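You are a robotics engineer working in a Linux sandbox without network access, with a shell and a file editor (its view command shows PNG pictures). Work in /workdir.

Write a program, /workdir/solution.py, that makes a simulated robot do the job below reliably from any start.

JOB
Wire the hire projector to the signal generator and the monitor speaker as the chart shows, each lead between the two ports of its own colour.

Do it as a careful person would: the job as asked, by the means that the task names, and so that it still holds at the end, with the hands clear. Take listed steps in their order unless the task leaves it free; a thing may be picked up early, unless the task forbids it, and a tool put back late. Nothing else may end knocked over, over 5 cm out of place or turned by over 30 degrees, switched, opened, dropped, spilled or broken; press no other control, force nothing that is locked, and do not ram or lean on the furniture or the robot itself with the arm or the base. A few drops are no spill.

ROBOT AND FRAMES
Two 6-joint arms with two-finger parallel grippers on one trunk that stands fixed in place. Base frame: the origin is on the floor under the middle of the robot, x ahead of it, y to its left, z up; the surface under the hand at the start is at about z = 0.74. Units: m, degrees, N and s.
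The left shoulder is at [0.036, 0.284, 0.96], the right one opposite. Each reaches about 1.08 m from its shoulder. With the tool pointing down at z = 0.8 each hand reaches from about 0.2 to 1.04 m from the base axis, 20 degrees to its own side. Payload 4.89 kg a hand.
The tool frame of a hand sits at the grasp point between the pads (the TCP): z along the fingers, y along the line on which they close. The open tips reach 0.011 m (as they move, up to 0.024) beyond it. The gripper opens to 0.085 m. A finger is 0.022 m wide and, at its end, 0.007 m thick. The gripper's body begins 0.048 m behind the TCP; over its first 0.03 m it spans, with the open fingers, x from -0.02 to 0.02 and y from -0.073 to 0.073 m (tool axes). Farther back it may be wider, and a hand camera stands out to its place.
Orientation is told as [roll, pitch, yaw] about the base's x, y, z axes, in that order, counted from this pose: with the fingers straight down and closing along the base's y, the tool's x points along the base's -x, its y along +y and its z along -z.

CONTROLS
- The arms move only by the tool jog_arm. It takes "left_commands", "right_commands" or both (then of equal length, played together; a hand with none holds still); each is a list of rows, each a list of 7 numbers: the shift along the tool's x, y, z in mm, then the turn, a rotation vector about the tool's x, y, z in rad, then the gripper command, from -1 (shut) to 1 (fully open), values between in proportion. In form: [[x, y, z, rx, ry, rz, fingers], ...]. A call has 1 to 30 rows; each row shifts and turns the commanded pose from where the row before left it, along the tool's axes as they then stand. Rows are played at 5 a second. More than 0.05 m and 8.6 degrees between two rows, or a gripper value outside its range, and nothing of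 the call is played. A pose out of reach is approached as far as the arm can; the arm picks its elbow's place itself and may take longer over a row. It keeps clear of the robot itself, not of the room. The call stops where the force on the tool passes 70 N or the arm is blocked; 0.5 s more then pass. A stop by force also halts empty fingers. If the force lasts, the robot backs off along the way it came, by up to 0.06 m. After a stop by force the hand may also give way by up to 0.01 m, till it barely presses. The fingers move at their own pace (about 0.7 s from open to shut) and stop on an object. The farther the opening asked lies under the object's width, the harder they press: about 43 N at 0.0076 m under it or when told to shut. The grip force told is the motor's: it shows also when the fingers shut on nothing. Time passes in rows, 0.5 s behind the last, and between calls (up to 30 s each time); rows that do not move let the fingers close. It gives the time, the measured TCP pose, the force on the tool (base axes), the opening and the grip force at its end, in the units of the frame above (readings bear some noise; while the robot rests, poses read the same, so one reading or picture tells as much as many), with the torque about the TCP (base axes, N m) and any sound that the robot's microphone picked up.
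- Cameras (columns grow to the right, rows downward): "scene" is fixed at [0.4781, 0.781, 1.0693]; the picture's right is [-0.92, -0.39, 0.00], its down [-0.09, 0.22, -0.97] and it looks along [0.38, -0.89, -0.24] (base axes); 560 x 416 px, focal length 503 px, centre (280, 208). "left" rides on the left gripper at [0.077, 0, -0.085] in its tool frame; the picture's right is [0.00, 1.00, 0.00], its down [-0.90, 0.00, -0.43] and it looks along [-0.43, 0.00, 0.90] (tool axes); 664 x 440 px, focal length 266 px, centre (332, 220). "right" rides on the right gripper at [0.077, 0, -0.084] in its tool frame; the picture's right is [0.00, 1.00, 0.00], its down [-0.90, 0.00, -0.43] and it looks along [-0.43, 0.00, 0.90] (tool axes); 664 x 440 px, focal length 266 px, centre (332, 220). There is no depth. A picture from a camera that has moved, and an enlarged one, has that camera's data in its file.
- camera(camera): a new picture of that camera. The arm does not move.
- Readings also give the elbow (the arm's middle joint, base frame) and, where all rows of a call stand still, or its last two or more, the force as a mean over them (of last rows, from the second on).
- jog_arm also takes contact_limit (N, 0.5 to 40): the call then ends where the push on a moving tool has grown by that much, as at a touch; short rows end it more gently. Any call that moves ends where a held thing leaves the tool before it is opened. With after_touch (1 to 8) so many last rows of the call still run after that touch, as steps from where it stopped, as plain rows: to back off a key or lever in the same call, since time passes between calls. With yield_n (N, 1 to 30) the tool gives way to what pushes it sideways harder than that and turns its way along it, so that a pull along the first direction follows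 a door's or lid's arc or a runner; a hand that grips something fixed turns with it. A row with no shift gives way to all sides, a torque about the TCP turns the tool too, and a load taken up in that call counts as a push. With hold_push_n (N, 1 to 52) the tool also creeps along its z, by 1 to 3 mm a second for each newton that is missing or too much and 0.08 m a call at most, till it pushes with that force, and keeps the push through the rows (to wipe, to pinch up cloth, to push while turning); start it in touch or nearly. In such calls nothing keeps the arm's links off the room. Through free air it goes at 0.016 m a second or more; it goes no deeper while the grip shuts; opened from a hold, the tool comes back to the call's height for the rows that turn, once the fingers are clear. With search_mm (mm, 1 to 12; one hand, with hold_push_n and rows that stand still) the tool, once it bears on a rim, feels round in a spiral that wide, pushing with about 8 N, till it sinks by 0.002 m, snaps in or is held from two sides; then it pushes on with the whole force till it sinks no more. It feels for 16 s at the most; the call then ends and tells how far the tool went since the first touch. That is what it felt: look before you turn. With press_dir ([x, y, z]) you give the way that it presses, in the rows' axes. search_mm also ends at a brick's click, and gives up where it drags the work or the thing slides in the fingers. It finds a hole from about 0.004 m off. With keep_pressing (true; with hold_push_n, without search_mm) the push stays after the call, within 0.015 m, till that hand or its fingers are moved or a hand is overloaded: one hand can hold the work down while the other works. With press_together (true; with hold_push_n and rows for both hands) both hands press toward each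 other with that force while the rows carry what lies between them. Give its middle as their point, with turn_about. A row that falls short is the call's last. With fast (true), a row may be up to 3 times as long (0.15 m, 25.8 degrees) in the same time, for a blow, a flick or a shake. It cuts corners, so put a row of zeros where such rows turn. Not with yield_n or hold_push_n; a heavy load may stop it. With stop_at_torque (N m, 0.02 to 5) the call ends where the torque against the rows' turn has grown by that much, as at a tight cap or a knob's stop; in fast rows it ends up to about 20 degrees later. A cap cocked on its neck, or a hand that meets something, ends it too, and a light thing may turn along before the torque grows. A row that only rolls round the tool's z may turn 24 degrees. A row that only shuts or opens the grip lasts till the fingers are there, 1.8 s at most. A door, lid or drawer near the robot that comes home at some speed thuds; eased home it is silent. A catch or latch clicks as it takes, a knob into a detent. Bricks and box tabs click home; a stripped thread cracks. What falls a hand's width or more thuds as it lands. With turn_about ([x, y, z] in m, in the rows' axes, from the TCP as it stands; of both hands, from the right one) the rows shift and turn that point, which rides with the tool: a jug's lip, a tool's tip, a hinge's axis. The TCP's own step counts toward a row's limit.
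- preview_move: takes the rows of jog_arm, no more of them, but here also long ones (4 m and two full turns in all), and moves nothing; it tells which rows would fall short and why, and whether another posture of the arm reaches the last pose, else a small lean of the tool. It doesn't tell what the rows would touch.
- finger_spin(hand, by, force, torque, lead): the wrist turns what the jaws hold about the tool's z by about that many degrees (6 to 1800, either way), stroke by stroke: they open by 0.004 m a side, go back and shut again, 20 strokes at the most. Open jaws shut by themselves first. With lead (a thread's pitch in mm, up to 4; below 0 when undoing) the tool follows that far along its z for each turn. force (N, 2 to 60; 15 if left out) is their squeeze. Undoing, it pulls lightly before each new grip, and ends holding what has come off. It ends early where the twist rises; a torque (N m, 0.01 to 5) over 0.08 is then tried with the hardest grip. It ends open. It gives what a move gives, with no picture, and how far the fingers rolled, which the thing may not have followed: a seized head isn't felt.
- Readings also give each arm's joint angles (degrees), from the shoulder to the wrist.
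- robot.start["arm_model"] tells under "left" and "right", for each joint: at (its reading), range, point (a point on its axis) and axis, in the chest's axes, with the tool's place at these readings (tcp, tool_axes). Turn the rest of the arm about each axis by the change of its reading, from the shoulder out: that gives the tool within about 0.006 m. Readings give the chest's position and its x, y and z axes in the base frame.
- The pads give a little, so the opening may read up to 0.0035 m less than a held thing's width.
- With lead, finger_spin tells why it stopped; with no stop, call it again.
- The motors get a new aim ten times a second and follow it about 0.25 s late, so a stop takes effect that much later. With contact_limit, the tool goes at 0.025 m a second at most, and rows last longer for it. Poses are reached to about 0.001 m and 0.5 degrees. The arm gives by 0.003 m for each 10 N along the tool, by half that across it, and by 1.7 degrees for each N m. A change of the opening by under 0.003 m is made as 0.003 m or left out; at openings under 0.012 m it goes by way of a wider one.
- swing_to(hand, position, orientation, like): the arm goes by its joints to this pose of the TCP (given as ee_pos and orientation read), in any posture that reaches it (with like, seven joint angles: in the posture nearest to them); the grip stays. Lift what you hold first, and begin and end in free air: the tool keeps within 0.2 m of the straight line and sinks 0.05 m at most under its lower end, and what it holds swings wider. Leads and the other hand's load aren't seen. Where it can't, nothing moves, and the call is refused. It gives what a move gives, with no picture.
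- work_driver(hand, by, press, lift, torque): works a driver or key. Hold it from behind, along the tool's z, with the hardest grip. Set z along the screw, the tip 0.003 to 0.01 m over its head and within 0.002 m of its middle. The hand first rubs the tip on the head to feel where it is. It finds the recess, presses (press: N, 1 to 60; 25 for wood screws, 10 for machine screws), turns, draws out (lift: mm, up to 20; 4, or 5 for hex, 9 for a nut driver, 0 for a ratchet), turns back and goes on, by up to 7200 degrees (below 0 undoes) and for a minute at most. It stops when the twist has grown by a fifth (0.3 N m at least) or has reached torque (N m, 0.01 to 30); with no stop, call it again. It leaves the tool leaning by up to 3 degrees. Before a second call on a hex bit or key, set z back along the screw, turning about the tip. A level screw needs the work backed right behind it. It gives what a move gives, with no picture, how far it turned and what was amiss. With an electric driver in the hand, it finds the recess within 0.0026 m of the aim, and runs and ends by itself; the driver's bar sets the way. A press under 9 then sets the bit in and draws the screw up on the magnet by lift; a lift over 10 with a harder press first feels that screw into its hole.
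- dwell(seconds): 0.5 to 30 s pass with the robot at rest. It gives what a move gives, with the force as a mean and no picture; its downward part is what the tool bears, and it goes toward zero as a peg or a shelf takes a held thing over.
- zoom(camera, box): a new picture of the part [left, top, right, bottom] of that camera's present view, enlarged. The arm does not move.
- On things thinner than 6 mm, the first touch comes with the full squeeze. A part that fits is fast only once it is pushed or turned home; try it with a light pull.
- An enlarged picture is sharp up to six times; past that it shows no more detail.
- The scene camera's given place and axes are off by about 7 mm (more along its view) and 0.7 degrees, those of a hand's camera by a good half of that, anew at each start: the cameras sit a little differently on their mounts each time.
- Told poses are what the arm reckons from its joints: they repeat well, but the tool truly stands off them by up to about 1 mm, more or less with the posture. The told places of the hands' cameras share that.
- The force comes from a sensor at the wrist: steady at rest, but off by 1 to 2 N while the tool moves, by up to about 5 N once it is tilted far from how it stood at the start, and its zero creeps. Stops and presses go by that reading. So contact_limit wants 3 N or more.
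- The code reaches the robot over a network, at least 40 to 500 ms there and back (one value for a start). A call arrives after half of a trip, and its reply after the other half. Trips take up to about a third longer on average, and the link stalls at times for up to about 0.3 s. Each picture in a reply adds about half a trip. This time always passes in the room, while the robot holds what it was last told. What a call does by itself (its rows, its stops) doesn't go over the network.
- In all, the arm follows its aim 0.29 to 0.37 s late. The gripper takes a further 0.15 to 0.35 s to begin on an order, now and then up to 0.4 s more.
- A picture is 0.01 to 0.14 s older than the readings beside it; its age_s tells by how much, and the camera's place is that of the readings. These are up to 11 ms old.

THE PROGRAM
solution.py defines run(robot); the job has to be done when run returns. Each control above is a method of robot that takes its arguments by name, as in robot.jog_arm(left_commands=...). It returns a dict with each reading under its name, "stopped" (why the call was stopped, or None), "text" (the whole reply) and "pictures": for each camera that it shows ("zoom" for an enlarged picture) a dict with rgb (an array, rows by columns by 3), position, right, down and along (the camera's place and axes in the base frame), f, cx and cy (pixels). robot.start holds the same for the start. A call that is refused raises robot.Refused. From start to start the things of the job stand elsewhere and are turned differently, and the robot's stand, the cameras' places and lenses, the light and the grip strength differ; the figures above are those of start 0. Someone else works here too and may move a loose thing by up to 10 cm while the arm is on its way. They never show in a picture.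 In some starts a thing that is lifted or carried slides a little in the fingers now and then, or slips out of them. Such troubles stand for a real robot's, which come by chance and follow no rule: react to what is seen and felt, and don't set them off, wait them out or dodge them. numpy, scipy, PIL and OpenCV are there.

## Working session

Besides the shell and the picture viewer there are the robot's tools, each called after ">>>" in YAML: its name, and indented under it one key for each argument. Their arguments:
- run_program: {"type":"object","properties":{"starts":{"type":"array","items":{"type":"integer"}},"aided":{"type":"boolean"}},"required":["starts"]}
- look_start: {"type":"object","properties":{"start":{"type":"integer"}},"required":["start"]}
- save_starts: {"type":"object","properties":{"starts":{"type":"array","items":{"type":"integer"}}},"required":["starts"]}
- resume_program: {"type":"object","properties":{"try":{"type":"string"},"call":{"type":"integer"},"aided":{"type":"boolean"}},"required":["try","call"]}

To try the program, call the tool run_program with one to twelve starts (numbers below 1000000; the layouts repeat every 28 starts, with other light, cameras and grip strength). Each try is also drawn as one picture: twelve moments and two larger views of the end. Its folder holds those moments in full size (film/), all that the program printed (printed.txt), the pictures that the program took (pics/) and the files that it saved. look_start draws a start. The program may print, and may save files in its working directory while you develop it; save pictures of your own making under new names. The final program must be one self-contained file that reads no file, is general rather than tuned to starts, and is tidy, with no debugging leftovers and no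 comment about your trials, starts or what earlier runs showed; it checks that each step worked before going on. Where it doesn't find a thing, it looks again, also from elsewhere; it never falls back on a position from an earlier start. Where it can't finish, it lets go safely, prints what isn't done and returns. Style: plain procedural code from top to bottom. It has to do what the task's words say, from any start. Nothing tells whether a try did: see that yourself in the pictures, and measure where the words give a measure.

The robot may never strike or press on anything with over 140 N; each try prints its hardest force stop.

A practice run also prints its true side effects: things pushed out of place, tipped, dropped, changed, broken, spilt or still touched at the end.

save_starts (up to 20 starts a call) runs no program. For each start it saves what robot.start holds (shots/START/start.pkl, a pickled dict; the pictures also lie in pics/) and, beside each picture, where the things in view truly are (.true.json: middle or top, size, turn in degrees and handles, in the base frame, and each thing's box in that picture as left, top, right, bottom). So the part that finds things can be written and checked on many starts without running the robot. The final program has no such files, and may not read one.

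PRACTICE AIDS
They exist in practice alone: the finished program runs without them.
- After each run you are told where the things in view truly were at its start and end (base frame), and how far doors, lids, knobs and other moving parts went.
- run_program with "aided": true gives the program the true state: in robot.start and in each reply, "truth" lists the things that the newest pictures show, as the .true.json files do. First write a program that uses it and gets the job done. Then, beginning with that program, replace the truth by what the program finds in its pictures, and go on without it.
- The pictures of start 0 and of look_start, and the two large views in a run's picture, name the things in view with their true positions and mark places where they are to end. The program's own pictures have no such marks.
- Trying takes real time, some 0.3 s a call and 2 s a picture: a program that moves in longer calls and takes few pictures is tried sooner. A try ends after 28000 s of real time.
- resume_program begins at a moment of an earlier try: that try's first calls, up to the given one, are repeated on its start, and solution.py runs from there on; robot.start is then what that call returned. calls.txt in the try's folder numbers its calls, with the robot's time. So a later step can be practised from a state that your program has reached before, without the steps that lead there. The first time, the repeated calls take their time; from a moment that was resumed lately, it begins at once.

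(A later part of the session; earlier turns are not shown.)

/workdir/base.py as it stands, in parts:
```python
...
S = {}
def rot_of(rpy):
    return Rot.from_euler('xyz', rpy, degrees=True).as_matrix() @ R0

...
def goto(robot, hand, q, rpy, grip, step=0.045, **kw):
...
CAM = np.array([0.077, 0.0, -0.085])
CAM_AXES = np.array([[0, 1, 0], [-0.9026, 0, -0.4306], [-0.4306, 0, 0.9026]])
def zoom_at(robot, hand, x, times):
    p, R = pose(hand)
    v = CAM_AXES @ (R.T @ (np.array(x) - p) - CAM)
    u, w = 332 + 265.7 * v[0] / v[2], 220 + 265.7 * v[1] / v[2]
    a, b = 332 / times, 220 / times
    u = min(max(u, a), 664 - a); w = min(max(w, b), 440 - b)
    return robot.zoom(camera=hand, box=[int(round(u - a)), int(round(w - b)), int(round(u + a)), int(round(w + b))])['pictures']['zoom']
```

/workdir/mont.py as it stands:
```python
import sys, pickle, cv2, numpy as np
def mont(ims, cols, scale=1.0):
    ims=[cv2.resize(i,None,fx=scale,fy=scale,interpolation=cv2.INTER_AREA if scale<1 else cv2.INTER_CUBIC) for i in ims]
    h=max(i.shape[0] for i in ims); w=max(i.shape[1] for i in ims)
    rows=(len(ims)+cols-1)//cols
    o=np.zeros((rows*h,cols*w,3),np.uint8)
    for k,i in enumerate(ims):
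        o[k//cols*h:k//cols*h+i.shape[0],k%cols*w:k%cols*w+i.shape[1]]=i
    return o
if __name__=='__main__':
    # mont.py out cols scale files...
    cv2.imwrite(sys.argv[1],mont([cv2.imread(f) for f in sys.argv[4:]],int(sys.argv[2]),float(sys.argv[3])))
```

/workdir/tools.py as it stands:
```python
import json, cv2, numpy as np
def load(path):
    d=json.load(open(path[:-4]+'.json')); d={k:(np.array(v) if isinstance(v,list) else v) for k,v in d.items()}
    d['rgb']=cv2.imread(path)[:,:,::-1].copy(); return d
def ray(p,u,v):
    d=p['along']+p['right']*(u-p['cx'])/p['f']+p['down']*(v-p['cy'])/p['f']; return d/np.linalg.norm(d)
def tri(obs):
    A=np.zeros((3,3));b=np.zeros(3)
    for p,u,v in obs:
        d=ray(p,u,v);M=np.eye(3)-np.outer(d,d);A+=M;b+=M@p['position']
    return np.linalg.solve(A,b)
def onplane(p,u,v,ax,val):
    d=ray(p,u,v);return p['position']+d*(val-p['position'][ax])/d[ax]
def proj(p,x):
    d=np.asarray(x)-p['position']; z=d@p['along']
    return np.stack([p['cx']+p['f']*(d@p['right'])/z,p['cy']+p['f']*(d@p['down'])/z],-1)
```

```bash
cd /workdir; python3 - <<'E'
import pickle, numpy as np
from base import *
np.set_printoptions(precision=4,suppress=True,linewidth=200)
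for s in range(0,28,3):
    st=pickle.load(open(f'shots/{s}/start.pkl','rb'))
    for h in ['left','right']:
        p=np.array(st[h+'_ee_pos']);R=rot_of(st[h+'_orientation']);c=st['pictures'][h]
        print(s,h,R.T@(c['position']-p),R.T@c['right'],R.T@c['along'],c['rgb'].shape, c['f'],c['cx'],c['cy'])
    print('   scene',st['pictures']['scene']['position'],st['pictures']['scene']['f'])
E
python3 mont.py v/a.png 2 1.3 shots/{0,7,24,27}/pics/000_right.png
```

```text
0 left [ 0.0775  0.0007 -0.085 ] [0.0007 1.     0.0005] [-0.4306 -0.0001  0.9026] (440, 664, 3) 265.7 332.0 220.0
0 right [ 0.0771 -0.0005 -0.0841] [-0.0005  1.      0.0008] [-0.4311 -0.0009  0.9023] (440, 664, 3) 265.7 332.0 220.0
   scene [0.4781 0.781  1.0693] 503.4
3 left [ 0.0765 -0.0007 -0.085 ] [-0.0005  1.      0.0007] [-0.4321 -0.0008  0.9019] (440, 664, 3) 265.7 332.0 220.0
3 right [ 0.0766  0.0008 -0.0844] [-0.0017  1.      0.0011] [-0.4313 -0.0018  0.9022] (440, 664, 3) 265.7 332.0 220.0
   scene [0.5337 0.711  1.2249] 487.0
6 left [ 0.0772  0.0007 -0.0849] [-0.0007  1.     -0.0011] [-0.4313  0.0008  0.9022] (440, 664, 3) 265.7 332.0 220.0
6 right [ 0.077  -0.0002 -0.0842] [-0.001   1.     -0.0015] [-0.4309  0.001   0.9024] (440, 664, 3) 265.7 332.0 220.0
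   scene [0.3196 0.5915 1.148 ] 473.3
9 left [ 0.0772 -0.0006 -0.085 ] [-0.0007  1.      0.0016] [-0.4313 -0.0017  0.9023] (440, 664, 3) 265.7 332.0 220.0
9 right [ 0.0768  0.0003 -0.084 ] [-0.0008  1.      0.0007] [-0.4318 -0.0009  0.9019] (440, 664, 3) 265.7 332.0 220.0
   scene [0.6268 0.5607 1.4893] 443.4
12 left [ 0.0779 -0.0008 -0.0851] [-0.0004  1.     -0.0006] [-0.4295  0.0003  0.9031] (440, 664, 3) 265.7 332.0 220.0
12 right [ 0.0762 -0.0002 -0.0836] [-0.0002  1.     -0.0008] [-0.4293  0.0006  0.9031] (440, 664, 3) 265.7 332.0 220.0
   scene [0.5427 0.756  1.1174] 469.2
15 left [ 0.0776 -0.0005 -0.0851] [0.0006 1.     0.0007] [-0.4315 -0.0003  0.9021] (440, 664, 3) 265.7 332.0 220.0
15 right [ 0.0762 -0.0001 -0.084 ] [-0.0001  1.      0.0003] [-0.4312 -0.0002  0.9023] (440, 664, 3) 265.7 332.0 220.0
   scene [0.5247 0.803  1.1419] 491.9
18 left [ 0.0775  0.0008 -0.0847] [-0.0012  1.      0.0002] [-0.4308 -0.0007  0.9025] (440, 664, 3) 265.7 332.0 220.0
18 right [ 0.0769 -0.0003 -0.0844] [-0.0013  1.     -0.0003] [-0.4304 -0.0003  0.9026] (440, 664, 3) 265.7 332.0 220.0
   scene [0.225  0.5866 1.1822] 480.0
21 left [ 0.0749  0.0001 -0.0826] [0.0005 1.     0.0012] [-0.431  -0.0009  0.9024] (440, 664, 3) 265.7 332.0 220.0
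21 right [ 0.0771  0.0004 -0.0842] [0.0006 1.     0.0011] [-0.4297 -0.0007  0.903 ] (440, 664, 3) 265.7 332.0 220.0
   scene [0.1731 0.5846 1.0924] 500.8
24 left [ 0.0767 -0.0004 -0.0852] [0.0008 1.     0.0006] [-0.4305 -0.0002  0.9026] (440, 664, 3) 265.7 332.0 220.0
24 right [ 0.0753  0.0003 -0.081 ] [ 0.      1.     -0.0002] [-0.4302  0.0002  0.9028] (440, 664, 3) 265.7 332.0 220.0
   scene [ 0.5644 -0.6157  1.5681] 398.3
27 left [ 0.078  -0.0002 -0.0851] [0.0008 1.     0.0003] [-0.4311  0.0001  0.9023] (440, 664, 3) 265.7 332.0 220.0
27 right [ 0.0761  0.0002 -0.084 ] [-0.0001  1.      0.0006] [-0.4304 -0.0006  0.9027] (440, 664, 3) 265.7 332.0 220.0
   scene [0.3745 0.6806 1.39  ] 462.6
```

View /workdir/v/a.png

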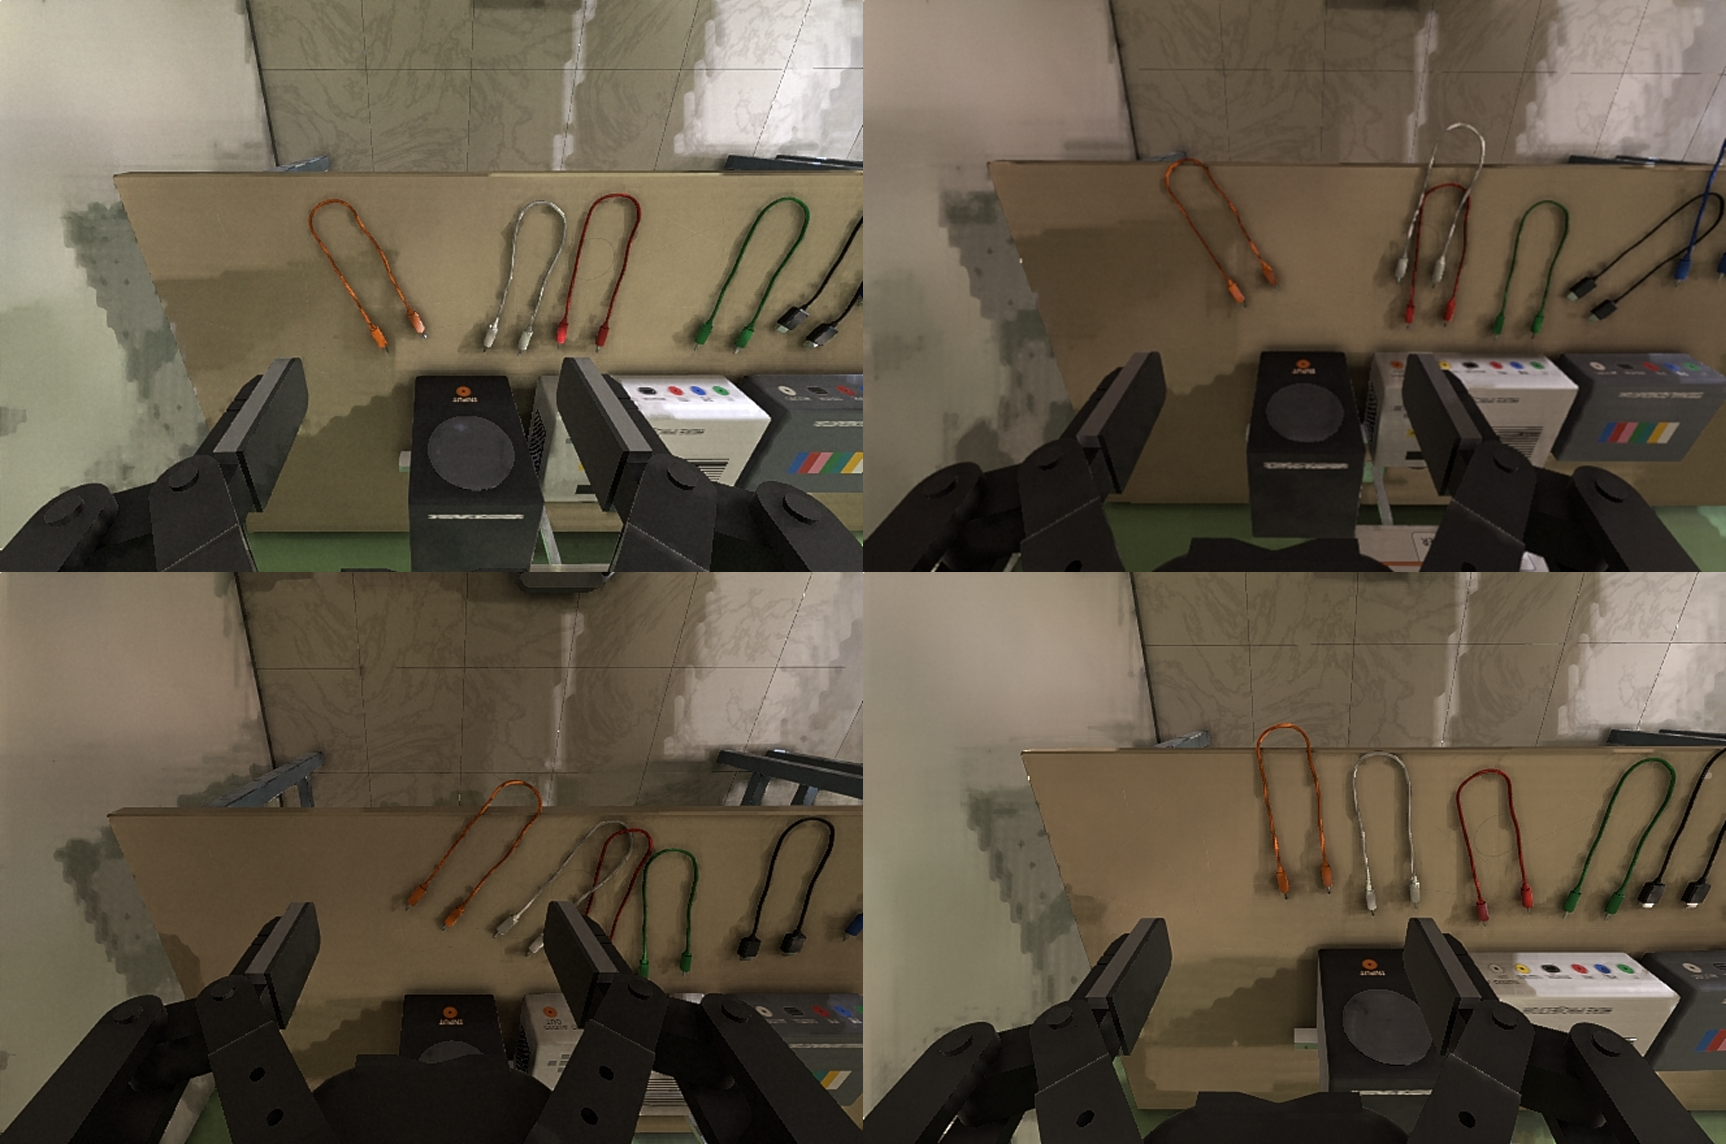

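```bash
cd /workdir; cat base.py > solution.py; cat >> solution.py <<'E'

def run(robot):
    S['r'] = robot.start
    import builtins
    pr = builtins.print
    globals()['print'] = lambda *a, **k: None
    goto(robot, 'right', [0.6, -0.45, 1.0], [0, 0, 0], 1)
    goto(robot, 'left', [0.68, 0.12, 0.90], [0, -30, 0], 1)
    robot.camera(camera='left')
    robot.zoom(camera='left', box=[166, 60, 498, 280])
    for y in [0.25, 0.05]:
        goto(robot, 'left', [0.737, y, 0.955], [0, 0, 0], 1)
        robot.camera(camera='left')
        robot.zoom(camera='left', box=[166, 60, 498, 280])
    goto(robot, 'left', [0.6, 0.4, 1.0], [0, 0, 0], 1)
    goto(robot, 'right', [0.68, -0.17, 0.90], [0, -30, 0], 1)
    robot.camera(camera='right')
    robot.zoom(camera='right', box=[166, 60, 498, 280])
    for y in [-0.15, -0.38]:
        goto(robot, 'right', [0.737, y, 0.955], [0, 0, 0], 1)
        robot.camera(camera='right')
        robot.zoom(camera='right', box=[166, 60, 498, 280])
E
```

```text
(no output)
```

>>> run_program:
  starts: [0,5,7,19,22,24,25,27]

```text
start 0: the program ran to its end; ended at 21 s after 20 calls; force stops 0; side effects: none; picture: runs/005_start0/film.png
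truly, at the start (base frame, m): green lead middle [0.698, 0.072, 0.743]; green plug middle [0.817, 0.091, 0.746], turned -96.0 degrees; green plug middle [0.811, 0.031, 0.746], turned -96.0 degrees; blue lead middle [0.624, 0.27, 0.743]; blue plug middle [0.742, 0.289, 0.746], turned -95.0 degrees; blue plug middle [0.737, 0.23, 0.746], turned -95.0 degrees; red lead middle [0.694, -0.135, 0.743]; red plug middle [0.814, -0.113, 0.746], turned -93.0 degrees; red plug middle [0.807, -0.171, 0.746], turned -92.0 degrees; black lead middle [0.688, 0.201, 0.743]; black plug middle [0.81, 0.2, 0.746], turned -117.0 degrees; black plug middle [0.783, 0.146, 0.746], turned -117.0 degrees; white lead middle [0.702, -0.226, 0.743]; white plug middle [0.819, -0.223, 0.746], turned -101.0 degrees; white plug middle [0.813, -0.272, 0.746], turned -105.0 degrees; orange lead middle [0.697, -0.451, 0.743]
truly, at the end (base frame, m): green lead middle [0.698, 0.072, 0.743]; green plug middle [0.817, 0.091, 0.746], turned -96.0 degrees; green plug middle [0.811, 0.031, 0.746], turned -96.0 degrees; blue lead middle [0.624, 0.27, 0.743]; blue plug middle [0.742, 0.289, 0.746], turned -95.0 degrees; blue plug middle [0.737, 0.23, 0.746], turned -95.0 degrees; red lead middle [0.694, -0.135, 0.743]; red plug middle [0.814, -0.113, 0.746], turned -93.0 degrees; red plug middle [0.807, -0.171, 0.746], turned -92.0 degrees; black lead middle [0.688, 0.201, 0.743]; black plug middle [0.81, 0.2, 0.746], turned -117.0 degrees; black plug middle [0.783, 0.146, 0.746], turned -117.0 degrees; white lead middle [0.702, -0.226, 0.743]; white plug middle [0.819, -0.223, 0.746], turned -101.0 degrees; white plug middle [0.813, -0.272, 0.746], turned -105.0 degrees; orange lead middle [0.697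, -0.451, 0.743]

start 5: the program ran to its end; ended at 18 s after 20 calls; force stops 0; side effects: none; picture: runs/005_start5/film.png
truly, at the start (base frame, m): green lead middle [0.715, 0.01, 0.743]; green plug middle [0.835, 0.011, 0.746], turned -104.0 degrees; green plug middle [0.821, -0.047, 0.746], turned -104.0 degrees; blue lead middle [0.684, 0.279, 0.743]; blue plug middle [0.805, 0.28, 0.746], turned -104.0 degrees; blue plug middle [0.79, 0.222, 0.746], turned -104.0 degrees; red lead middle [0.697, -0.13, 0.743]; red plug middle [0.815, -0.111, 0.746], turned -95.0 degrees; red plug middle [0.81, -0.171, 0.746], turned -95.0 degrees; black lead middle [0.712, 0.117, 0.743]; black plug middle [0.828, 0.141, 0.746], turned -93.0 degrees; black plug middle [0.824, 0.081, 0.746], turned -93.0 degrees; white lead middle [0.663, -0.207, 0.743]; white plug middle [0.781, -0.228, 0.746], turned -114.0 degrees; white plug middle [0.756, -0.283, 0.746], turned -114.0 degrees; orange lead middle [0.687, -0.409, 0.743]
truly, at the end (base frame, m): green lead middle [0.715, 0.01, 0.743]; green plug middle [0.835, 0.011, 0.746], turned -104.0 degrees; green plug middle [0.821, -0.047, 0.746], turned -104.0 degrees; blue lead middle [0.684, 0.279, 0.743]; blue plug middle [0.805, 0.28, 0.746], turned -104.0 degrees; blue plug middle [0.79, 0.222, 0.746], turned -104.0 degrees; red lead middle [0.697, -0.13, 0.743]; red plug middle [0.815, -0.111, 0.746], turned -95.0 degrees; red plug middle [0.81, -0.171, 0.746], turned -95.0 degrees; black lead middle [0.712, 0.117, 0.743]; black plug middle [0.828, 0.141, 0.746], turned -93.0 degrees; black plug middle [0.824, 0.081, 0.746], turned -93.0 degrees; white lead middle [0.663, -0.207, 0.743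]; white plug middle [0.781, -0.228, 0.746], turned -114.0 degrees; white plug middle [0.756, -0.283, 0.746], turned -114.0 degrees; orange lead middle [0.687, -0.409, 0.743]

start 7: the program ran to its end; ended at 17 s after 20 calls; force stops 0; side effects: none; picture: runs/005_start7/film.png
truly, at the start (base frame, m): green lead middle [0.714, 0.025, 0.743]; green plug middle [0.829, 0.06, 0.746], turned -88.0 degrees; green plug middle [0.831, 0.0, 0.746], turned -88.0 degrees; blue lead middle [0.614, 0.253, 0.743]; blue plug middle [0.724, 0.303, 0.746], turned -80.0 degrees; blue plug middle [0.734, 0.245, 0.746], turned -81.0 degrees; red lead middle [0.693, -0.117, 0.743]; red plug middle [0.807, -0.084, 0.746], turned -93.0 degrees; red plug middle [0.812, -0.144, 0.746], turned -88.0 degrees; black lead middle [0.693, 0.203, 0.743]; black plug middle [0.8, 0.155, 0.746], turned -129.0 degrees; black plug middle [0.762, 0.108, 0.746], turned -129.0 degrees; white lead middle [0.621, -0.125, 0.744]; white plug middle [0.739, -0.114, 0.746], turned -96.0 degrees; white plug middle [0.733, -0.169, 0.746], turned -95.0 degrees; orange lead middle [0.66, -0.44, 0.743]
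truly, at the end (base frame, m): green lead middle [0.714, 0.025, 0.743]; green plug middle [0.829, 0.06, 0.746], turned -88.0 degrees; green plug middle [0.831, 0.0, 0.746], turned -88.0 degrees; blue lead middle [0.614, 0.253, 0.743]; blue plug middle [0.724, 0.303, 0.746], turned -80.0 degrees; blue plug middle [0.734, 0.245, 0.746], turned -81.0 degrees; red lead middle [0.693, -0.117, 0.743]; red plug middle [0.807, -0.084, 0.746], turned -93.0 degrees; red plug middle [0.812, -0.144, 0.746], turned -88.0 degrees; black lead middle [0.693, 0.203, 0.743]; black plug middle [0.8, 0.155, 0.746], turned -129.0 degrees; black plug middle [0.762, 0.108, 0.746], turned -129.0 degrees; white lead middle [0.621, -0.125, 0.744]; white plug middle [0.739, -0.114, 0.746], turned -96.0 degrees; white plug middle [0.733, -0.169, 0.746], turned -95.0 degrees; orange lead middle [0.66, -0.44, 0.743]

start 19: the program ran to its end; ended at 22 s after 20 calls; force stops 0; side effects: none; picture: runs/005_start19/film.png
truly, at the start (base frame, m): green lead middle [0.686, -0.049, 0.743]; green plug middle [0.8, -0.012, 0.746], turned -86.0 degrees; green plug middle [0.804, -0.072, 0.746], turned -86.0 degrees; blue lead middle [0.682, 0.223, 0.743]; blue plug middle [0.8, 0.249, 0.746], turned -92.0 degrees; blue plug middle [0.797, 0.189, 0.746], turned -92.0 degrees; red lead middle [0.686, -0.218, 0.743]; red plug middle [0.785, -0.15, 0.746], turned -67.0 degrees; red plug middle [0.807, -0.206, 0.746], turned -70.0 degrees; black lead middle [0.634, 0.061, 0.743]; black plug middle [0.741, 0.11, 0.746], turned -80.0 degrees; black plug middle [0.751, 0.051, 0.746], turned -80.0 degrees; white lead middle [0.698, -0.351, 0.745]; white plug middle [0.803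, -0.296, 0.746], turned 121.0 degrees; white plug middle [0.807, -0.356, 0.746], turned 82.0 degrees; orange lead middle [0.791, -0.436, 0.743]
truly, at the end (base frame, m): green lead middle [0.686, -0.049, 0.743]; green plug middle [0.8, -0.012, 0.746], turned -86.0 degrees; green plug middle [0.804, -0.072, 0.746], turned -86.0 degrees; blue lead middle [0.682, 0.223, 0.743]; blue plug middle [0.8, 0.249, 0.746], turned -92.0 degrees; blue plug middle [0.797, 0.189, 0.746], turned -92.0 degrees; red lead middle [0.686, -0.218, 0.743]; red plug middle [0.785, -0.15, 0.746], turned -67.0 degrees; red plug middle [0.807, -0.206, 0.746], turned -70.0 degrees; black lead middle [0.634, 0.061, 0.743]; black plug middle [0.741, 0.11, 0.746], turned -80.0 degrees; black plug middle [0.751, 0.051, 0.746], turned -80.0 degrees; white lead middle [0.698, -0.351, 0.745]; white plug middle [0.803, -0.296, 0.746], turned 121.0 degrees; white plug middle [0.807, -0.356, 0.746], turned 82.0 degrees; orange lead middle [0.791, -0.436, 0.743]

start 22: the program ran to its end; ended at 17 s after 20 calls; force stops 0; side effects: none; picture: runs/005_start22/film.png
truly, at the start (base frame, m): green lead middle [0.677, -0.126, 0.743]; green plug middle [0.792, -0.092, 0.746], turned -88.0 degrees; green plug middle [0.794, -0.152, 0.746], turned -88.0 degrees; blue lead middle [0.596, 0.041, 0.741]; blue plug middle [0.695, 0.109, 0.746], turned -70.0 degrees; blue plug middle [0.715, 0.053, 0.746], turned -70.0 degrees; red lead middle [0.687, -0.276, 0.743]; red plug middle [0.795, -0.222, 0.746], turned -78.0 degrees; red plug middle [0.807, -0.28, 0.746], turned -78.0 degrees; black lead middle [0.682, 0.026, 0.744]; black plug middle [0.788, 0.059, 0.746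], turned -82.0 degrees; black plug middle [0.797, -0.001, 0.746], turned -81.0 degrees; white lead middle [0.674, -0.367, 0.743]; white plug middle [0.786, -0.326, 0.746], turned -84.0 degrees; white plug middle [0.792, -0.386, 0.746], turned -84.0 degrees; orange lead middle [0.798, -0.559, 0.743]
truly, at the end (base frame, m): green lead middle [0.677, -0.126, 0.743]; green plug middle [0.792, -0.092, 0.746], turned -88.0 degrees; green plug middle [0.794, -0.152, 0.746], turned -88.0 degrees; blue lead middle [0.596, 0.041, 0.741]; blue plug middle [0.695, 0.109, 0.746], turned -70.0 degrees; blue plug middle [0.715, 0.053, 0.746], turned -70.0 degrees; red lead middle [0.687, -0.276, 0.743]; red plug middle [0.795, -0.222, 0.746], turned -78.0 degrees; red plug middle [0.807, -0.28, 0.746], turned -78.0 degrees; black lead middle [0.682, 0.026, 0.744]; black plug middle [0.788, 0.059, 0.746], turned -82.0 degrees; black plug middle [0.797, -0.001, 0.746], turned -81.0 degrees; white lead middle [0.674, -0.367, 0.743]; white plug middle [0.786, -0.326, 0.746], turned -84.0 degrees; white plug middle [0.792, -0.386, 0.746], turned -84.0 degrees; orange lead middle [0.798, -0.559, 0.743]

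start 24: the program ran to its end; ended at 18 s after 20 calls; force stops 0; side effects: none; picture: runs/005_start24/film.png
truly, at the start (base frame, m): green lead middle [0.715, -0.017, 0.743]; green plug middle [0.821, 0.039, 0.746], turned -77.0 degrees; green plug middle [0.835, -0.02, 0.746], turned -77.0 degrees; blue lead middle [0.644, 0.302, 0.743]; blue plug middle [0.764, 0.314, 0.746], turned -98.0 degrees; blue plug middle [0.755, 0.255, 0.746], turned -98.0 degrees; red lead middle [0.691, -0.097, 0.744]; red plug middle [0.809, -0.083, 0.746], turned -91.0 degrees; red plug middle [0.804, -0.131, 0.746], turned -96.0 degrees; black lead middle [0.675, 0.135, 0.743]; black plug middle [0.784, 0.18, 0.746], turned -82.0 degrees; black plug middle [0.792, 0.121, 0.746], turned -82.0 degrees; white lead middle [0.673, -0.144, 0.744]; white plug middle [0.785, -0.185, 0.746], turned -123.0 degrees; white plug middle [0.752, -0.234, 0.746], turned -128.0 degrees; orange lead middle [0.625, -0.267, 0.743]
truly, at the end (base frame, m): green lead middle [0.715, -0.017, 0.743]; green plug middle [0.821, 0.039, 0.746], turned -77.0 degrees; green plug middle [0.835, -0.02, 0.746], turned -77.0 degrees; blue lead middle [0.644, 0.302, 0.743]; blue plug middle [0.764, 0.314, 0.746], turned -98.0 degrees; blue plug middle [0.755, 0.255, 0.746], turned -98.0 degrees; red lead middle [0.691, -0.097, 0.744]; red plug middle [0.809, -0.083, 0.746], turned -91.0 degrees; red plug middle [0.804, -0.131, 0.746], turned -96.0 degrees; black lead middle [0.675, 0.135, 0.743]; black plug middle [0.784, 0.18, 0.746], turned -82.0 degrees; black plug middle [0.792, 0.121, 0.746], turned -82.0 degrees; white lead middle [0.673, -0.144, 0.744]; white plug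 middle [0.785, -0.185, 0.746], turned -123.0 degrees; white plug middle [0.752, -0.234, 0.746], turned -128.0 degrees; orange lead middle [0.625, -0.267, 0.743]

start 25: the program ran to its end; ended at 24 s after 20 calls; force stops 0; side effects: none; picture: runs/005_start25/film.png
truly, at the start (base frame, m): green lead middle [0.678, 0.078, 0.743]; green plug middle [0.785, 0.133, 0.746], turned -78.0 degrees; green plug middle [0.798, 0.074, 0.746], turned -78.0 degrees; blue lead middle [0.698, 0.368, 0.745]; blue plug middle [0.797, 0.409, 0.746], turned 119.0 degrees; blue plug middle [0.817, 0.36, 0.746], turned 82.0 degrees; red lead middle [0.711, -0.027, 0.743]; red plug middle [0.83, -0.014, 0.746], turned -98.0 degrees; red plug middle [0.822, -0.073, 0.746], turned -98.0 degrees; black lead middle [0.703, 0.276, 0.745]; black plug middle [0.81, 0.225, 0.746], turned 70.0 degrees; black plug middle [0.765, 0.194, 0.746], turned 28.0 degrees; white lead middle [0.691, -0.141, 0.743]; white plug middle [0.81, -0.149, 0.746], turned -109.0 degrees; white plug middle [0.791, -0.206, 0.746], turned -109.0 degrees; orange lead middle [0.703, -0.362, 0.743]
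truly, at the end (base frame, m): green lead middle [0.678, 0.078, 0.743]; green plug middle [0.785, 0.133, 0.746], turned -78.0 degrees; green plug middle [0.798, 0.074, 0.746], turned -78.0 degrees; blue lead middle [0.698, 0.368, 0.745]; blue plug middle [0.797, 0.409, 0.746], turned 119.0 degrees; blue plug middle [0.817, 0.36, 0.746], turned 82.0 degrees; red lead middle [0.711, -0.027, 0.743]; red plug middle [0.83, -0.014, 0.746], turned -98.0 degrees; red plug middle [0.822, -0.073, 0.746], turned -98.0 degrees; black lead middle [0.703, 0.276, 0.745]; black plug middle [0.81, 0.225, 0.746], turned 70.0 degrees; black plug middle [0.765, 0.194, 0.746], turned 28.0 degrees; white lead middle [0.691, -0.141, 0.743]; white plug middle [0.81, -0.149, 0.746], turned -109.0 degrees; white plug middle [0.791, -0.206, 0.746], turned -109.0 degrees; orange lead middle [0.703, -0.362, 0.743]

start 27: the program ran to its end; ended at 18 s after 20 calls; force stops 0; side effects: none; picture: runs/005_start27/film.png
truly, at the start (base frame, m): green lead middle [0.68, 0.111, 0.743]; green plug middle [0.798, 0.135, 0.746], turned -93.0 degrees; green plug middle [0.795, 0.075, 0.746], turned -93.0 degrees; blue lead middle [0.701, 0.302, 0.743]; blue plug middle [0.779, 0.393, 0.746], turned -55.0 degrees; blue plug middle [0.814, 0.344, 0.746], turned -55.0 degrees; red lead middle [0.691, -0.059, 0.743]; red plug middle [0.788, 0.012, 0.746], turned -68.0 degrees; red plug middle [0.81, -0.044, 0.746], turned -68.0 degrees; black lead middle [0.665, 0.207, 0.743]; black plug middle [0.779, 0.239, 0.746], turned -88.0 degrees; black plug middle [0.779, 0.179, 0.746], turned -90.0 degrees; white lead middle [0.67, -0.197, 0.743]; white plug middle [0.778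, -0.144, 0.746], turned -78.0 degrees; white plug middle [0.79, -0.202, 0.746], turned -78.0 degrees; orange lead middle [0.643, -0.312, 0.743]
truly, at the end (base frame, m): green lead middle [0.68, 0.111, 0.743]; green plug middle [0.798, 0.135, 0.746], turned -93.0 degrees; green plug middle [0.795, 0.075, 0.746], turned -93.0 degrees; blue lead middle [0.701, 0.302, 0.743]; blue plug middle [0.779, 0.393, 0.746], turned -55.0 degrees; blue plug middle [0.814, 0.344, 0.746], turned -55.0 degrees; red lead middle [0.691, -0.059, 0.743]; red plug middle [0.788, 0.012, 0.746], turned -68.0 degrees; red plug middle [0.81, -0.044, 0.746], turned -68.0 degrees; black lead middle [0.665, 0.207, 0.743]; black plug middle [0.779, 0.239, 0.746], turned -88.0 degrees; black plug middle [0.779, 0.179, 0.746], turned -90.0 degrees; white lead middle [0.67, -0.197, 0.743]; white plug middle [0.778, -0.144, 0.746], turned -78.0 degrees; white plug middle [0.79, -0.202, 0.746], turned -78.0 degrees; orange lead middle [0.643, -0.312, 0.743]
```

```bash
cd /workdir; ls runs; ls runs/*start25/pics/*.png
```

```text
003_start1
004_start1
005_start0
005_start19
005_start22
005_start24
005_start25
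005_start27
005_start5
005_start7
runs/005_start25/pics/000_left.png
runs/005_start25/pics/000_right.png
runs/005_start25/pics/000_scene.png
runs/005_start25/pics/003_left.png
runs/005_start25/pics/004_zoom.png
runs/005_start25/pics/007_left.png
runs/005_start25/pics/008_zoom.png
runs/005_start25/pics/010_left.png
runs/005_start25/pics/011_zoom.png
runs/005_start25/pics/015_right.png
runs/005_start25/pics/016_zoom.png
runs/005_start25/pics/019_right.png
runs/005_start25/pics/020_zoom.png
runs/005_start25/pics/022_right.png
runs/005_start25/pics/023_zoom.png
```

```bash
cd /workdir; python3 mont.py v/a.png 3 1 runs/005_start{0,7,19,22}/pics/*_{left,right}.png --dummy 2>/dev/null; python3 - <<'E'
import glob,cv2
from mont import mont
ims=[]
for s in [0,7,19,22,25]:
    f=sorted(glob.glob(f'runs/005_start{s}/pics/*_left.png'))[1:]+sorted(glob.glob(f'runs/005_start{s}/pics/*_right.png'))[1:]
    ims+=[cv2.imread(f[k])[:330] for k in (0,1,5)]
cv2.imwrite('v/a.png',mont(ims,3))
E
```

```text
(no output)
```

View /workdir/v/a.png

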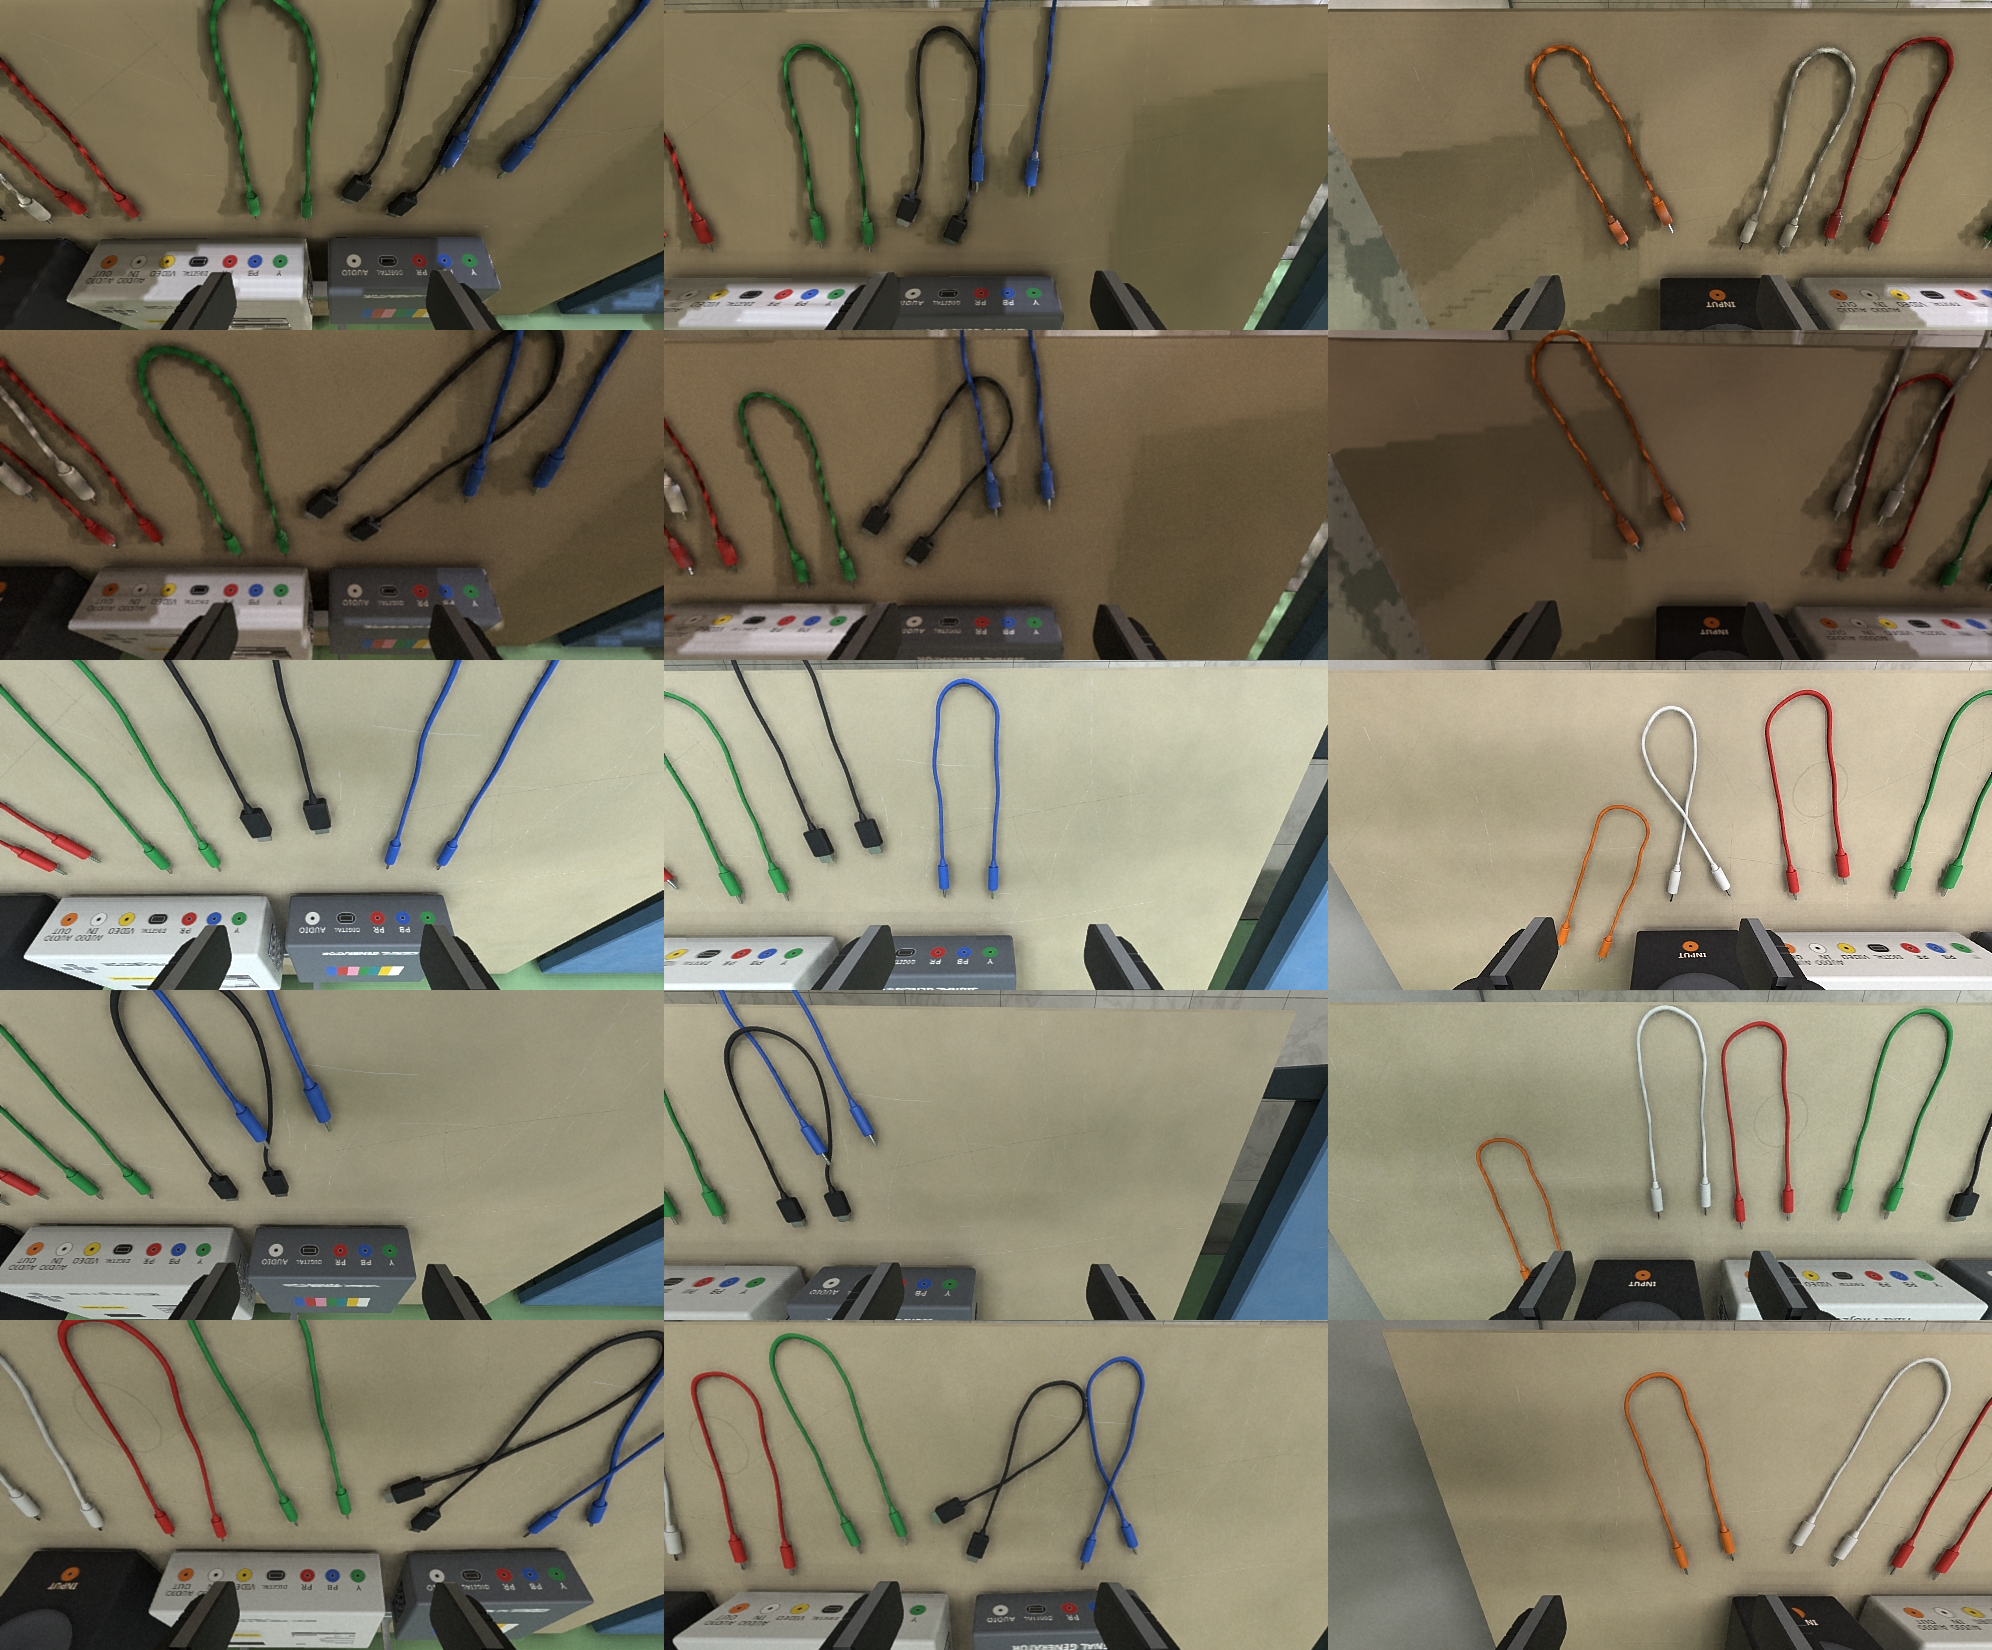

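```bash
cd /workdir; cat > t_coarse.py <<'E'
import glob, cv2, numpy as np
from tools import *
np.set_printoptions(precision=4,suppress=True,linewidth=200)
HUES={'green':(85,175),'blue':(200,260),'red':(-25,11),'orange':(11,36),'yellow':(36,65)}
def discs(p):
    rgb=cv2.GaussianBlur(p['rgb'].astype(np.float32),(0,0),0.6)
    hsv=cv2.cvtColor(rgb/255,cv2.COLOR_RGB2HSV)
    out=[]
    for name,(lo,hi) in HUES.items():
        for sat in ({'green':(0.3,0.45),'blue':(0.35,0.55)}.get(name,(0.45,0.65))):
            m=(((hsv[...,0]-lo)%360<hi-lo)&(hsv[...,1]>sat)&(hsv[...,2]>0.06)).astype(np.uint8)
            for c in cv2.findContours(m,cv2.RETR_EXTERNAL,cv2.CHAIN_APPROX_NONE)[0]:
                if len(c)<12: continue
                pts=np.array([onplane(p,u+.5,v+.5,2,0.785) for u,v in [c[:,0].mean(0)]])[0]
                if (pts-p['position'])@p['along']<0.05 or not 0.6<pts[0]<1.1: continue
                q=np.array([onplane(p,u+.5,v+.5,0,pts[0]) for u,v in c[:,0]])
                r=np.linalg.norm(q-q.mean(0),axis=1)
                if 0.007<r.mean()<0.0115 and r.std()<0.0014:
                    out.append((name,q.mean(0),r.mean(),r.std()));
    return out
for d in sorted(glob.glob('runs/005_*')):
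    for h in ['left','right']:
        f=sorted(glob.glob(d+f'/pics/*_{h}.png'))[1]
        o=discs(load(f)); o.sort(key=lambda t:-t[1][1])
        oo=[t for k,t in enumerate(o) if k==0 or t[0]!=o[k-1][0] or abs(t[1][1]-o[k-1][1][1])>.005]
        print(d[9:],h,' '.join(f'{t[0][0]}({t[1][0]:.3f},{t[1][1]:.3f})' for t in oo))
E
python3 t_coarse.py
```

```text
start0 left g(0.878,0.297) b(0.879,0.265) r(0.879,0.233) g(0.882,0.055) b(0.883,0.022) r(0.883,-0.011) y(0.884,-0.093) o(0.886,-0.168)
start0 right r(0.879,0.231) g(0.880,0.055) b(0.880,0.023) r(0.880,-0.009) y(0.880,-0.090) o(0.881,-0.164) o(0.882,-0.312)
start19 left g(0.873,0.242) b(0.873,0.211) r(0.874,0.179) g(0.875,0.004) b(0.875,-0.027) r(0.876,-0.059) y(0.876,-0.139) o(0.877,-0.212)
start19 right g(0.868,0.220) b(0.868,0.190) r(0.868,0.159) g(0.868,-0.010) b(0.868,-0.040) r(0.867,-0.071) y(0.868,-0.147) o(0.868,-0.218) o(0.864,-0.333)
start22 left g(0.883,0.195) b(0.882,0.163) r(0.881,0.131) g(0.879,-0.043) b(0.878,-0.075) r(0.877,-0.106) y(0.877,-0.184) o(0.875,-0.256)
start22 right g(0.863,0.168) b(0.863,0.139) r(0.863,0.109) g(0.863,-0.055) b(0.863,-0.085) r(0.863,-0.115) y(0.863,-0.189) o(0.863,-0.258) o(0.862,-0.387)
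start24 left g(0.866,0.287) b(0.864,0.255) r(0.865,0.225) g(0.864,0.052) b(0.864,0.021) r(0.865,-0.010) y(0.863,-0.089) o(0.863,-0.160)
start24 right b(0.857,0.219) r(0.857,0.190) g(0.858,0.032) b(0.857,0.003) r(0.857,-0.026) y(0.858,-0.099) o(0.858,-0.165)
start25 left g(0.864,0.398) b(0.865,0.366) r(0.867,0.334) g(0.869,0.153) b(0.869,0.121) r(0.868,0.090) y(0.868,0.012) o(0.866,-0.060) o(0.865,-0.202)
start25 right g(0.880,0.150) b(0.880,0.118) r(0.881,0.087) y(0.881,0.007) o(0.881,-0.066) o(0.882,-0.211)
start27 left g(0.883,0.405) b(0.884,0.371) r(0.885,0.337) g(0.889,0.155) b(0.888,0.121) r(0.888,0.088) y(0.886,0.005) o(0.886,-0.071)
start27 right g(0.876,0.144) b(0.876,0.112) r(0.875,0.081) y(0.876,0.002) o(0.876,-0.069) o(0.868,-0.205)
start5 left g(0.861,0.290) b(0.860,0.260) r(0.862,0.229) g(0.864,0.056) b(0.865,0.025) r(0.866,-0.007) y(0.865,-0.083) o(0.867,-0.157)
start5 right r(0.866,0.215) g(0.865,0.042) b(0.866,0.011) r(0.866,-0.019) y(0.866,-0.096) o(0.866,-0.166) o(0.861,-0.305)
start7 left g(0.884,0.301) b(0.884,0.268) r(0.884,0.235) g(0.881,0.056) b(0.880,0.024) r(0.880,-0.008) y(0.879,-0.087) o(0.878,-0.159)
start7 right r(0.881,0.222) g(0.878,0.046) b(0.878,0.014) r(0.877,-0.017) y(0.876,-0.096) o(0.874,-0.168) o(0.873,-0.310)
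```

```bash
cd /workdir; cat base.py > solution.py; sed -n '/^HUES/,/return out/p' t_coarse.py >> solution.py; sed -n '/^def ray/,$p' tools.py >> solution.py; cat >> solution.py <<'E'

def run(robot):
    S['r'] = robot.start
    import builtins
    pr = builtins.print
    globals()['print'] = lambda *a, **k: None
    log = []
    for hand, other, s in (('left', 'right', 1), ('right', 'left', -1)):
        goto(robot, other, [0.6, -0.45 * s, 1.0], [0, 0, 0], 1)
        goto(robot, hand, [0.68, 0.12 if s > 0 else -0.12, 0.92], [0, -25, 0], 1)
        p = robot.camera(camera=hand)['pictures'][hand]
        log.append((hand, S['r'], p))
        o = discs(p)
        c = min((d[1] for d in o if d[0] == 'blue'), key=lambda v: v[1])
        for rpy, dist, times, dy in [((0, -35, 0), 0.2, 2, 0), ((0, -15, 40), 0.2, 2, 0), ((0, 5, 0), 0.22, 2, 0), ((0, -15, -40), 0.2, 2, 0), ((25, -20, 0), 0.2, 2, 0), ((-25, -20, 0), 0.2, 2, 0),
                                 ((0, -20, 0), 0.16, 2, 0), ((0, -20, 0), 0.16, 2, 0.21 if s > 0 else -0.12), ((0, -25, 0), 0.25, 2, 0.21 if s > 0 else -0.3), ((0, -25, 0), 0.25, 1.5, -0.1)]:
            R = rot_of(rpy)
            t = c + [0, dy, 0]
            q = t - R @ (CAM + dist * CAM_AXES[2])
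            goto(robot, hand, q, rpy, 1)
            log.append((hand, S['r'], zoom_at(robot, hand, t, times)))
        goto(robot, hand, [0.72, 0.2 * s, 0.92], [0, 0, 0], -0.6)
        goto(robot, hand, [0.72, 0.2 * s, 0.92], [0, 0, 0], -0.6)
        log.append((hand, S['r'], zoom_at(robot, hand, [0.72, 0.2 * s, 0.92], 3)))
    pickle.dump(log, open('log.pkl', 'wb'))
    if abs(robot.start['left_ee_pos'][0] - 0.531) < 0.001:
        for row in [[0, 0, 0]] * 2 + [[0, 0.3, 0]] * 5 + [[0, -0.3, 0]] * 5 + [[0, 0, 0.3]] * 4 + [[0, 10, 0], [0, -10, 0]] * 2:
            r = robot.jog_arm(right_commands=[row + [0, 0, 0, -0.6]])
            pr(row, r['right_ee_pos'], r['right_orientation'], r['right_force'], r['time_s'], r['right_finger_gap'])
E
```

```text
(no output)
```

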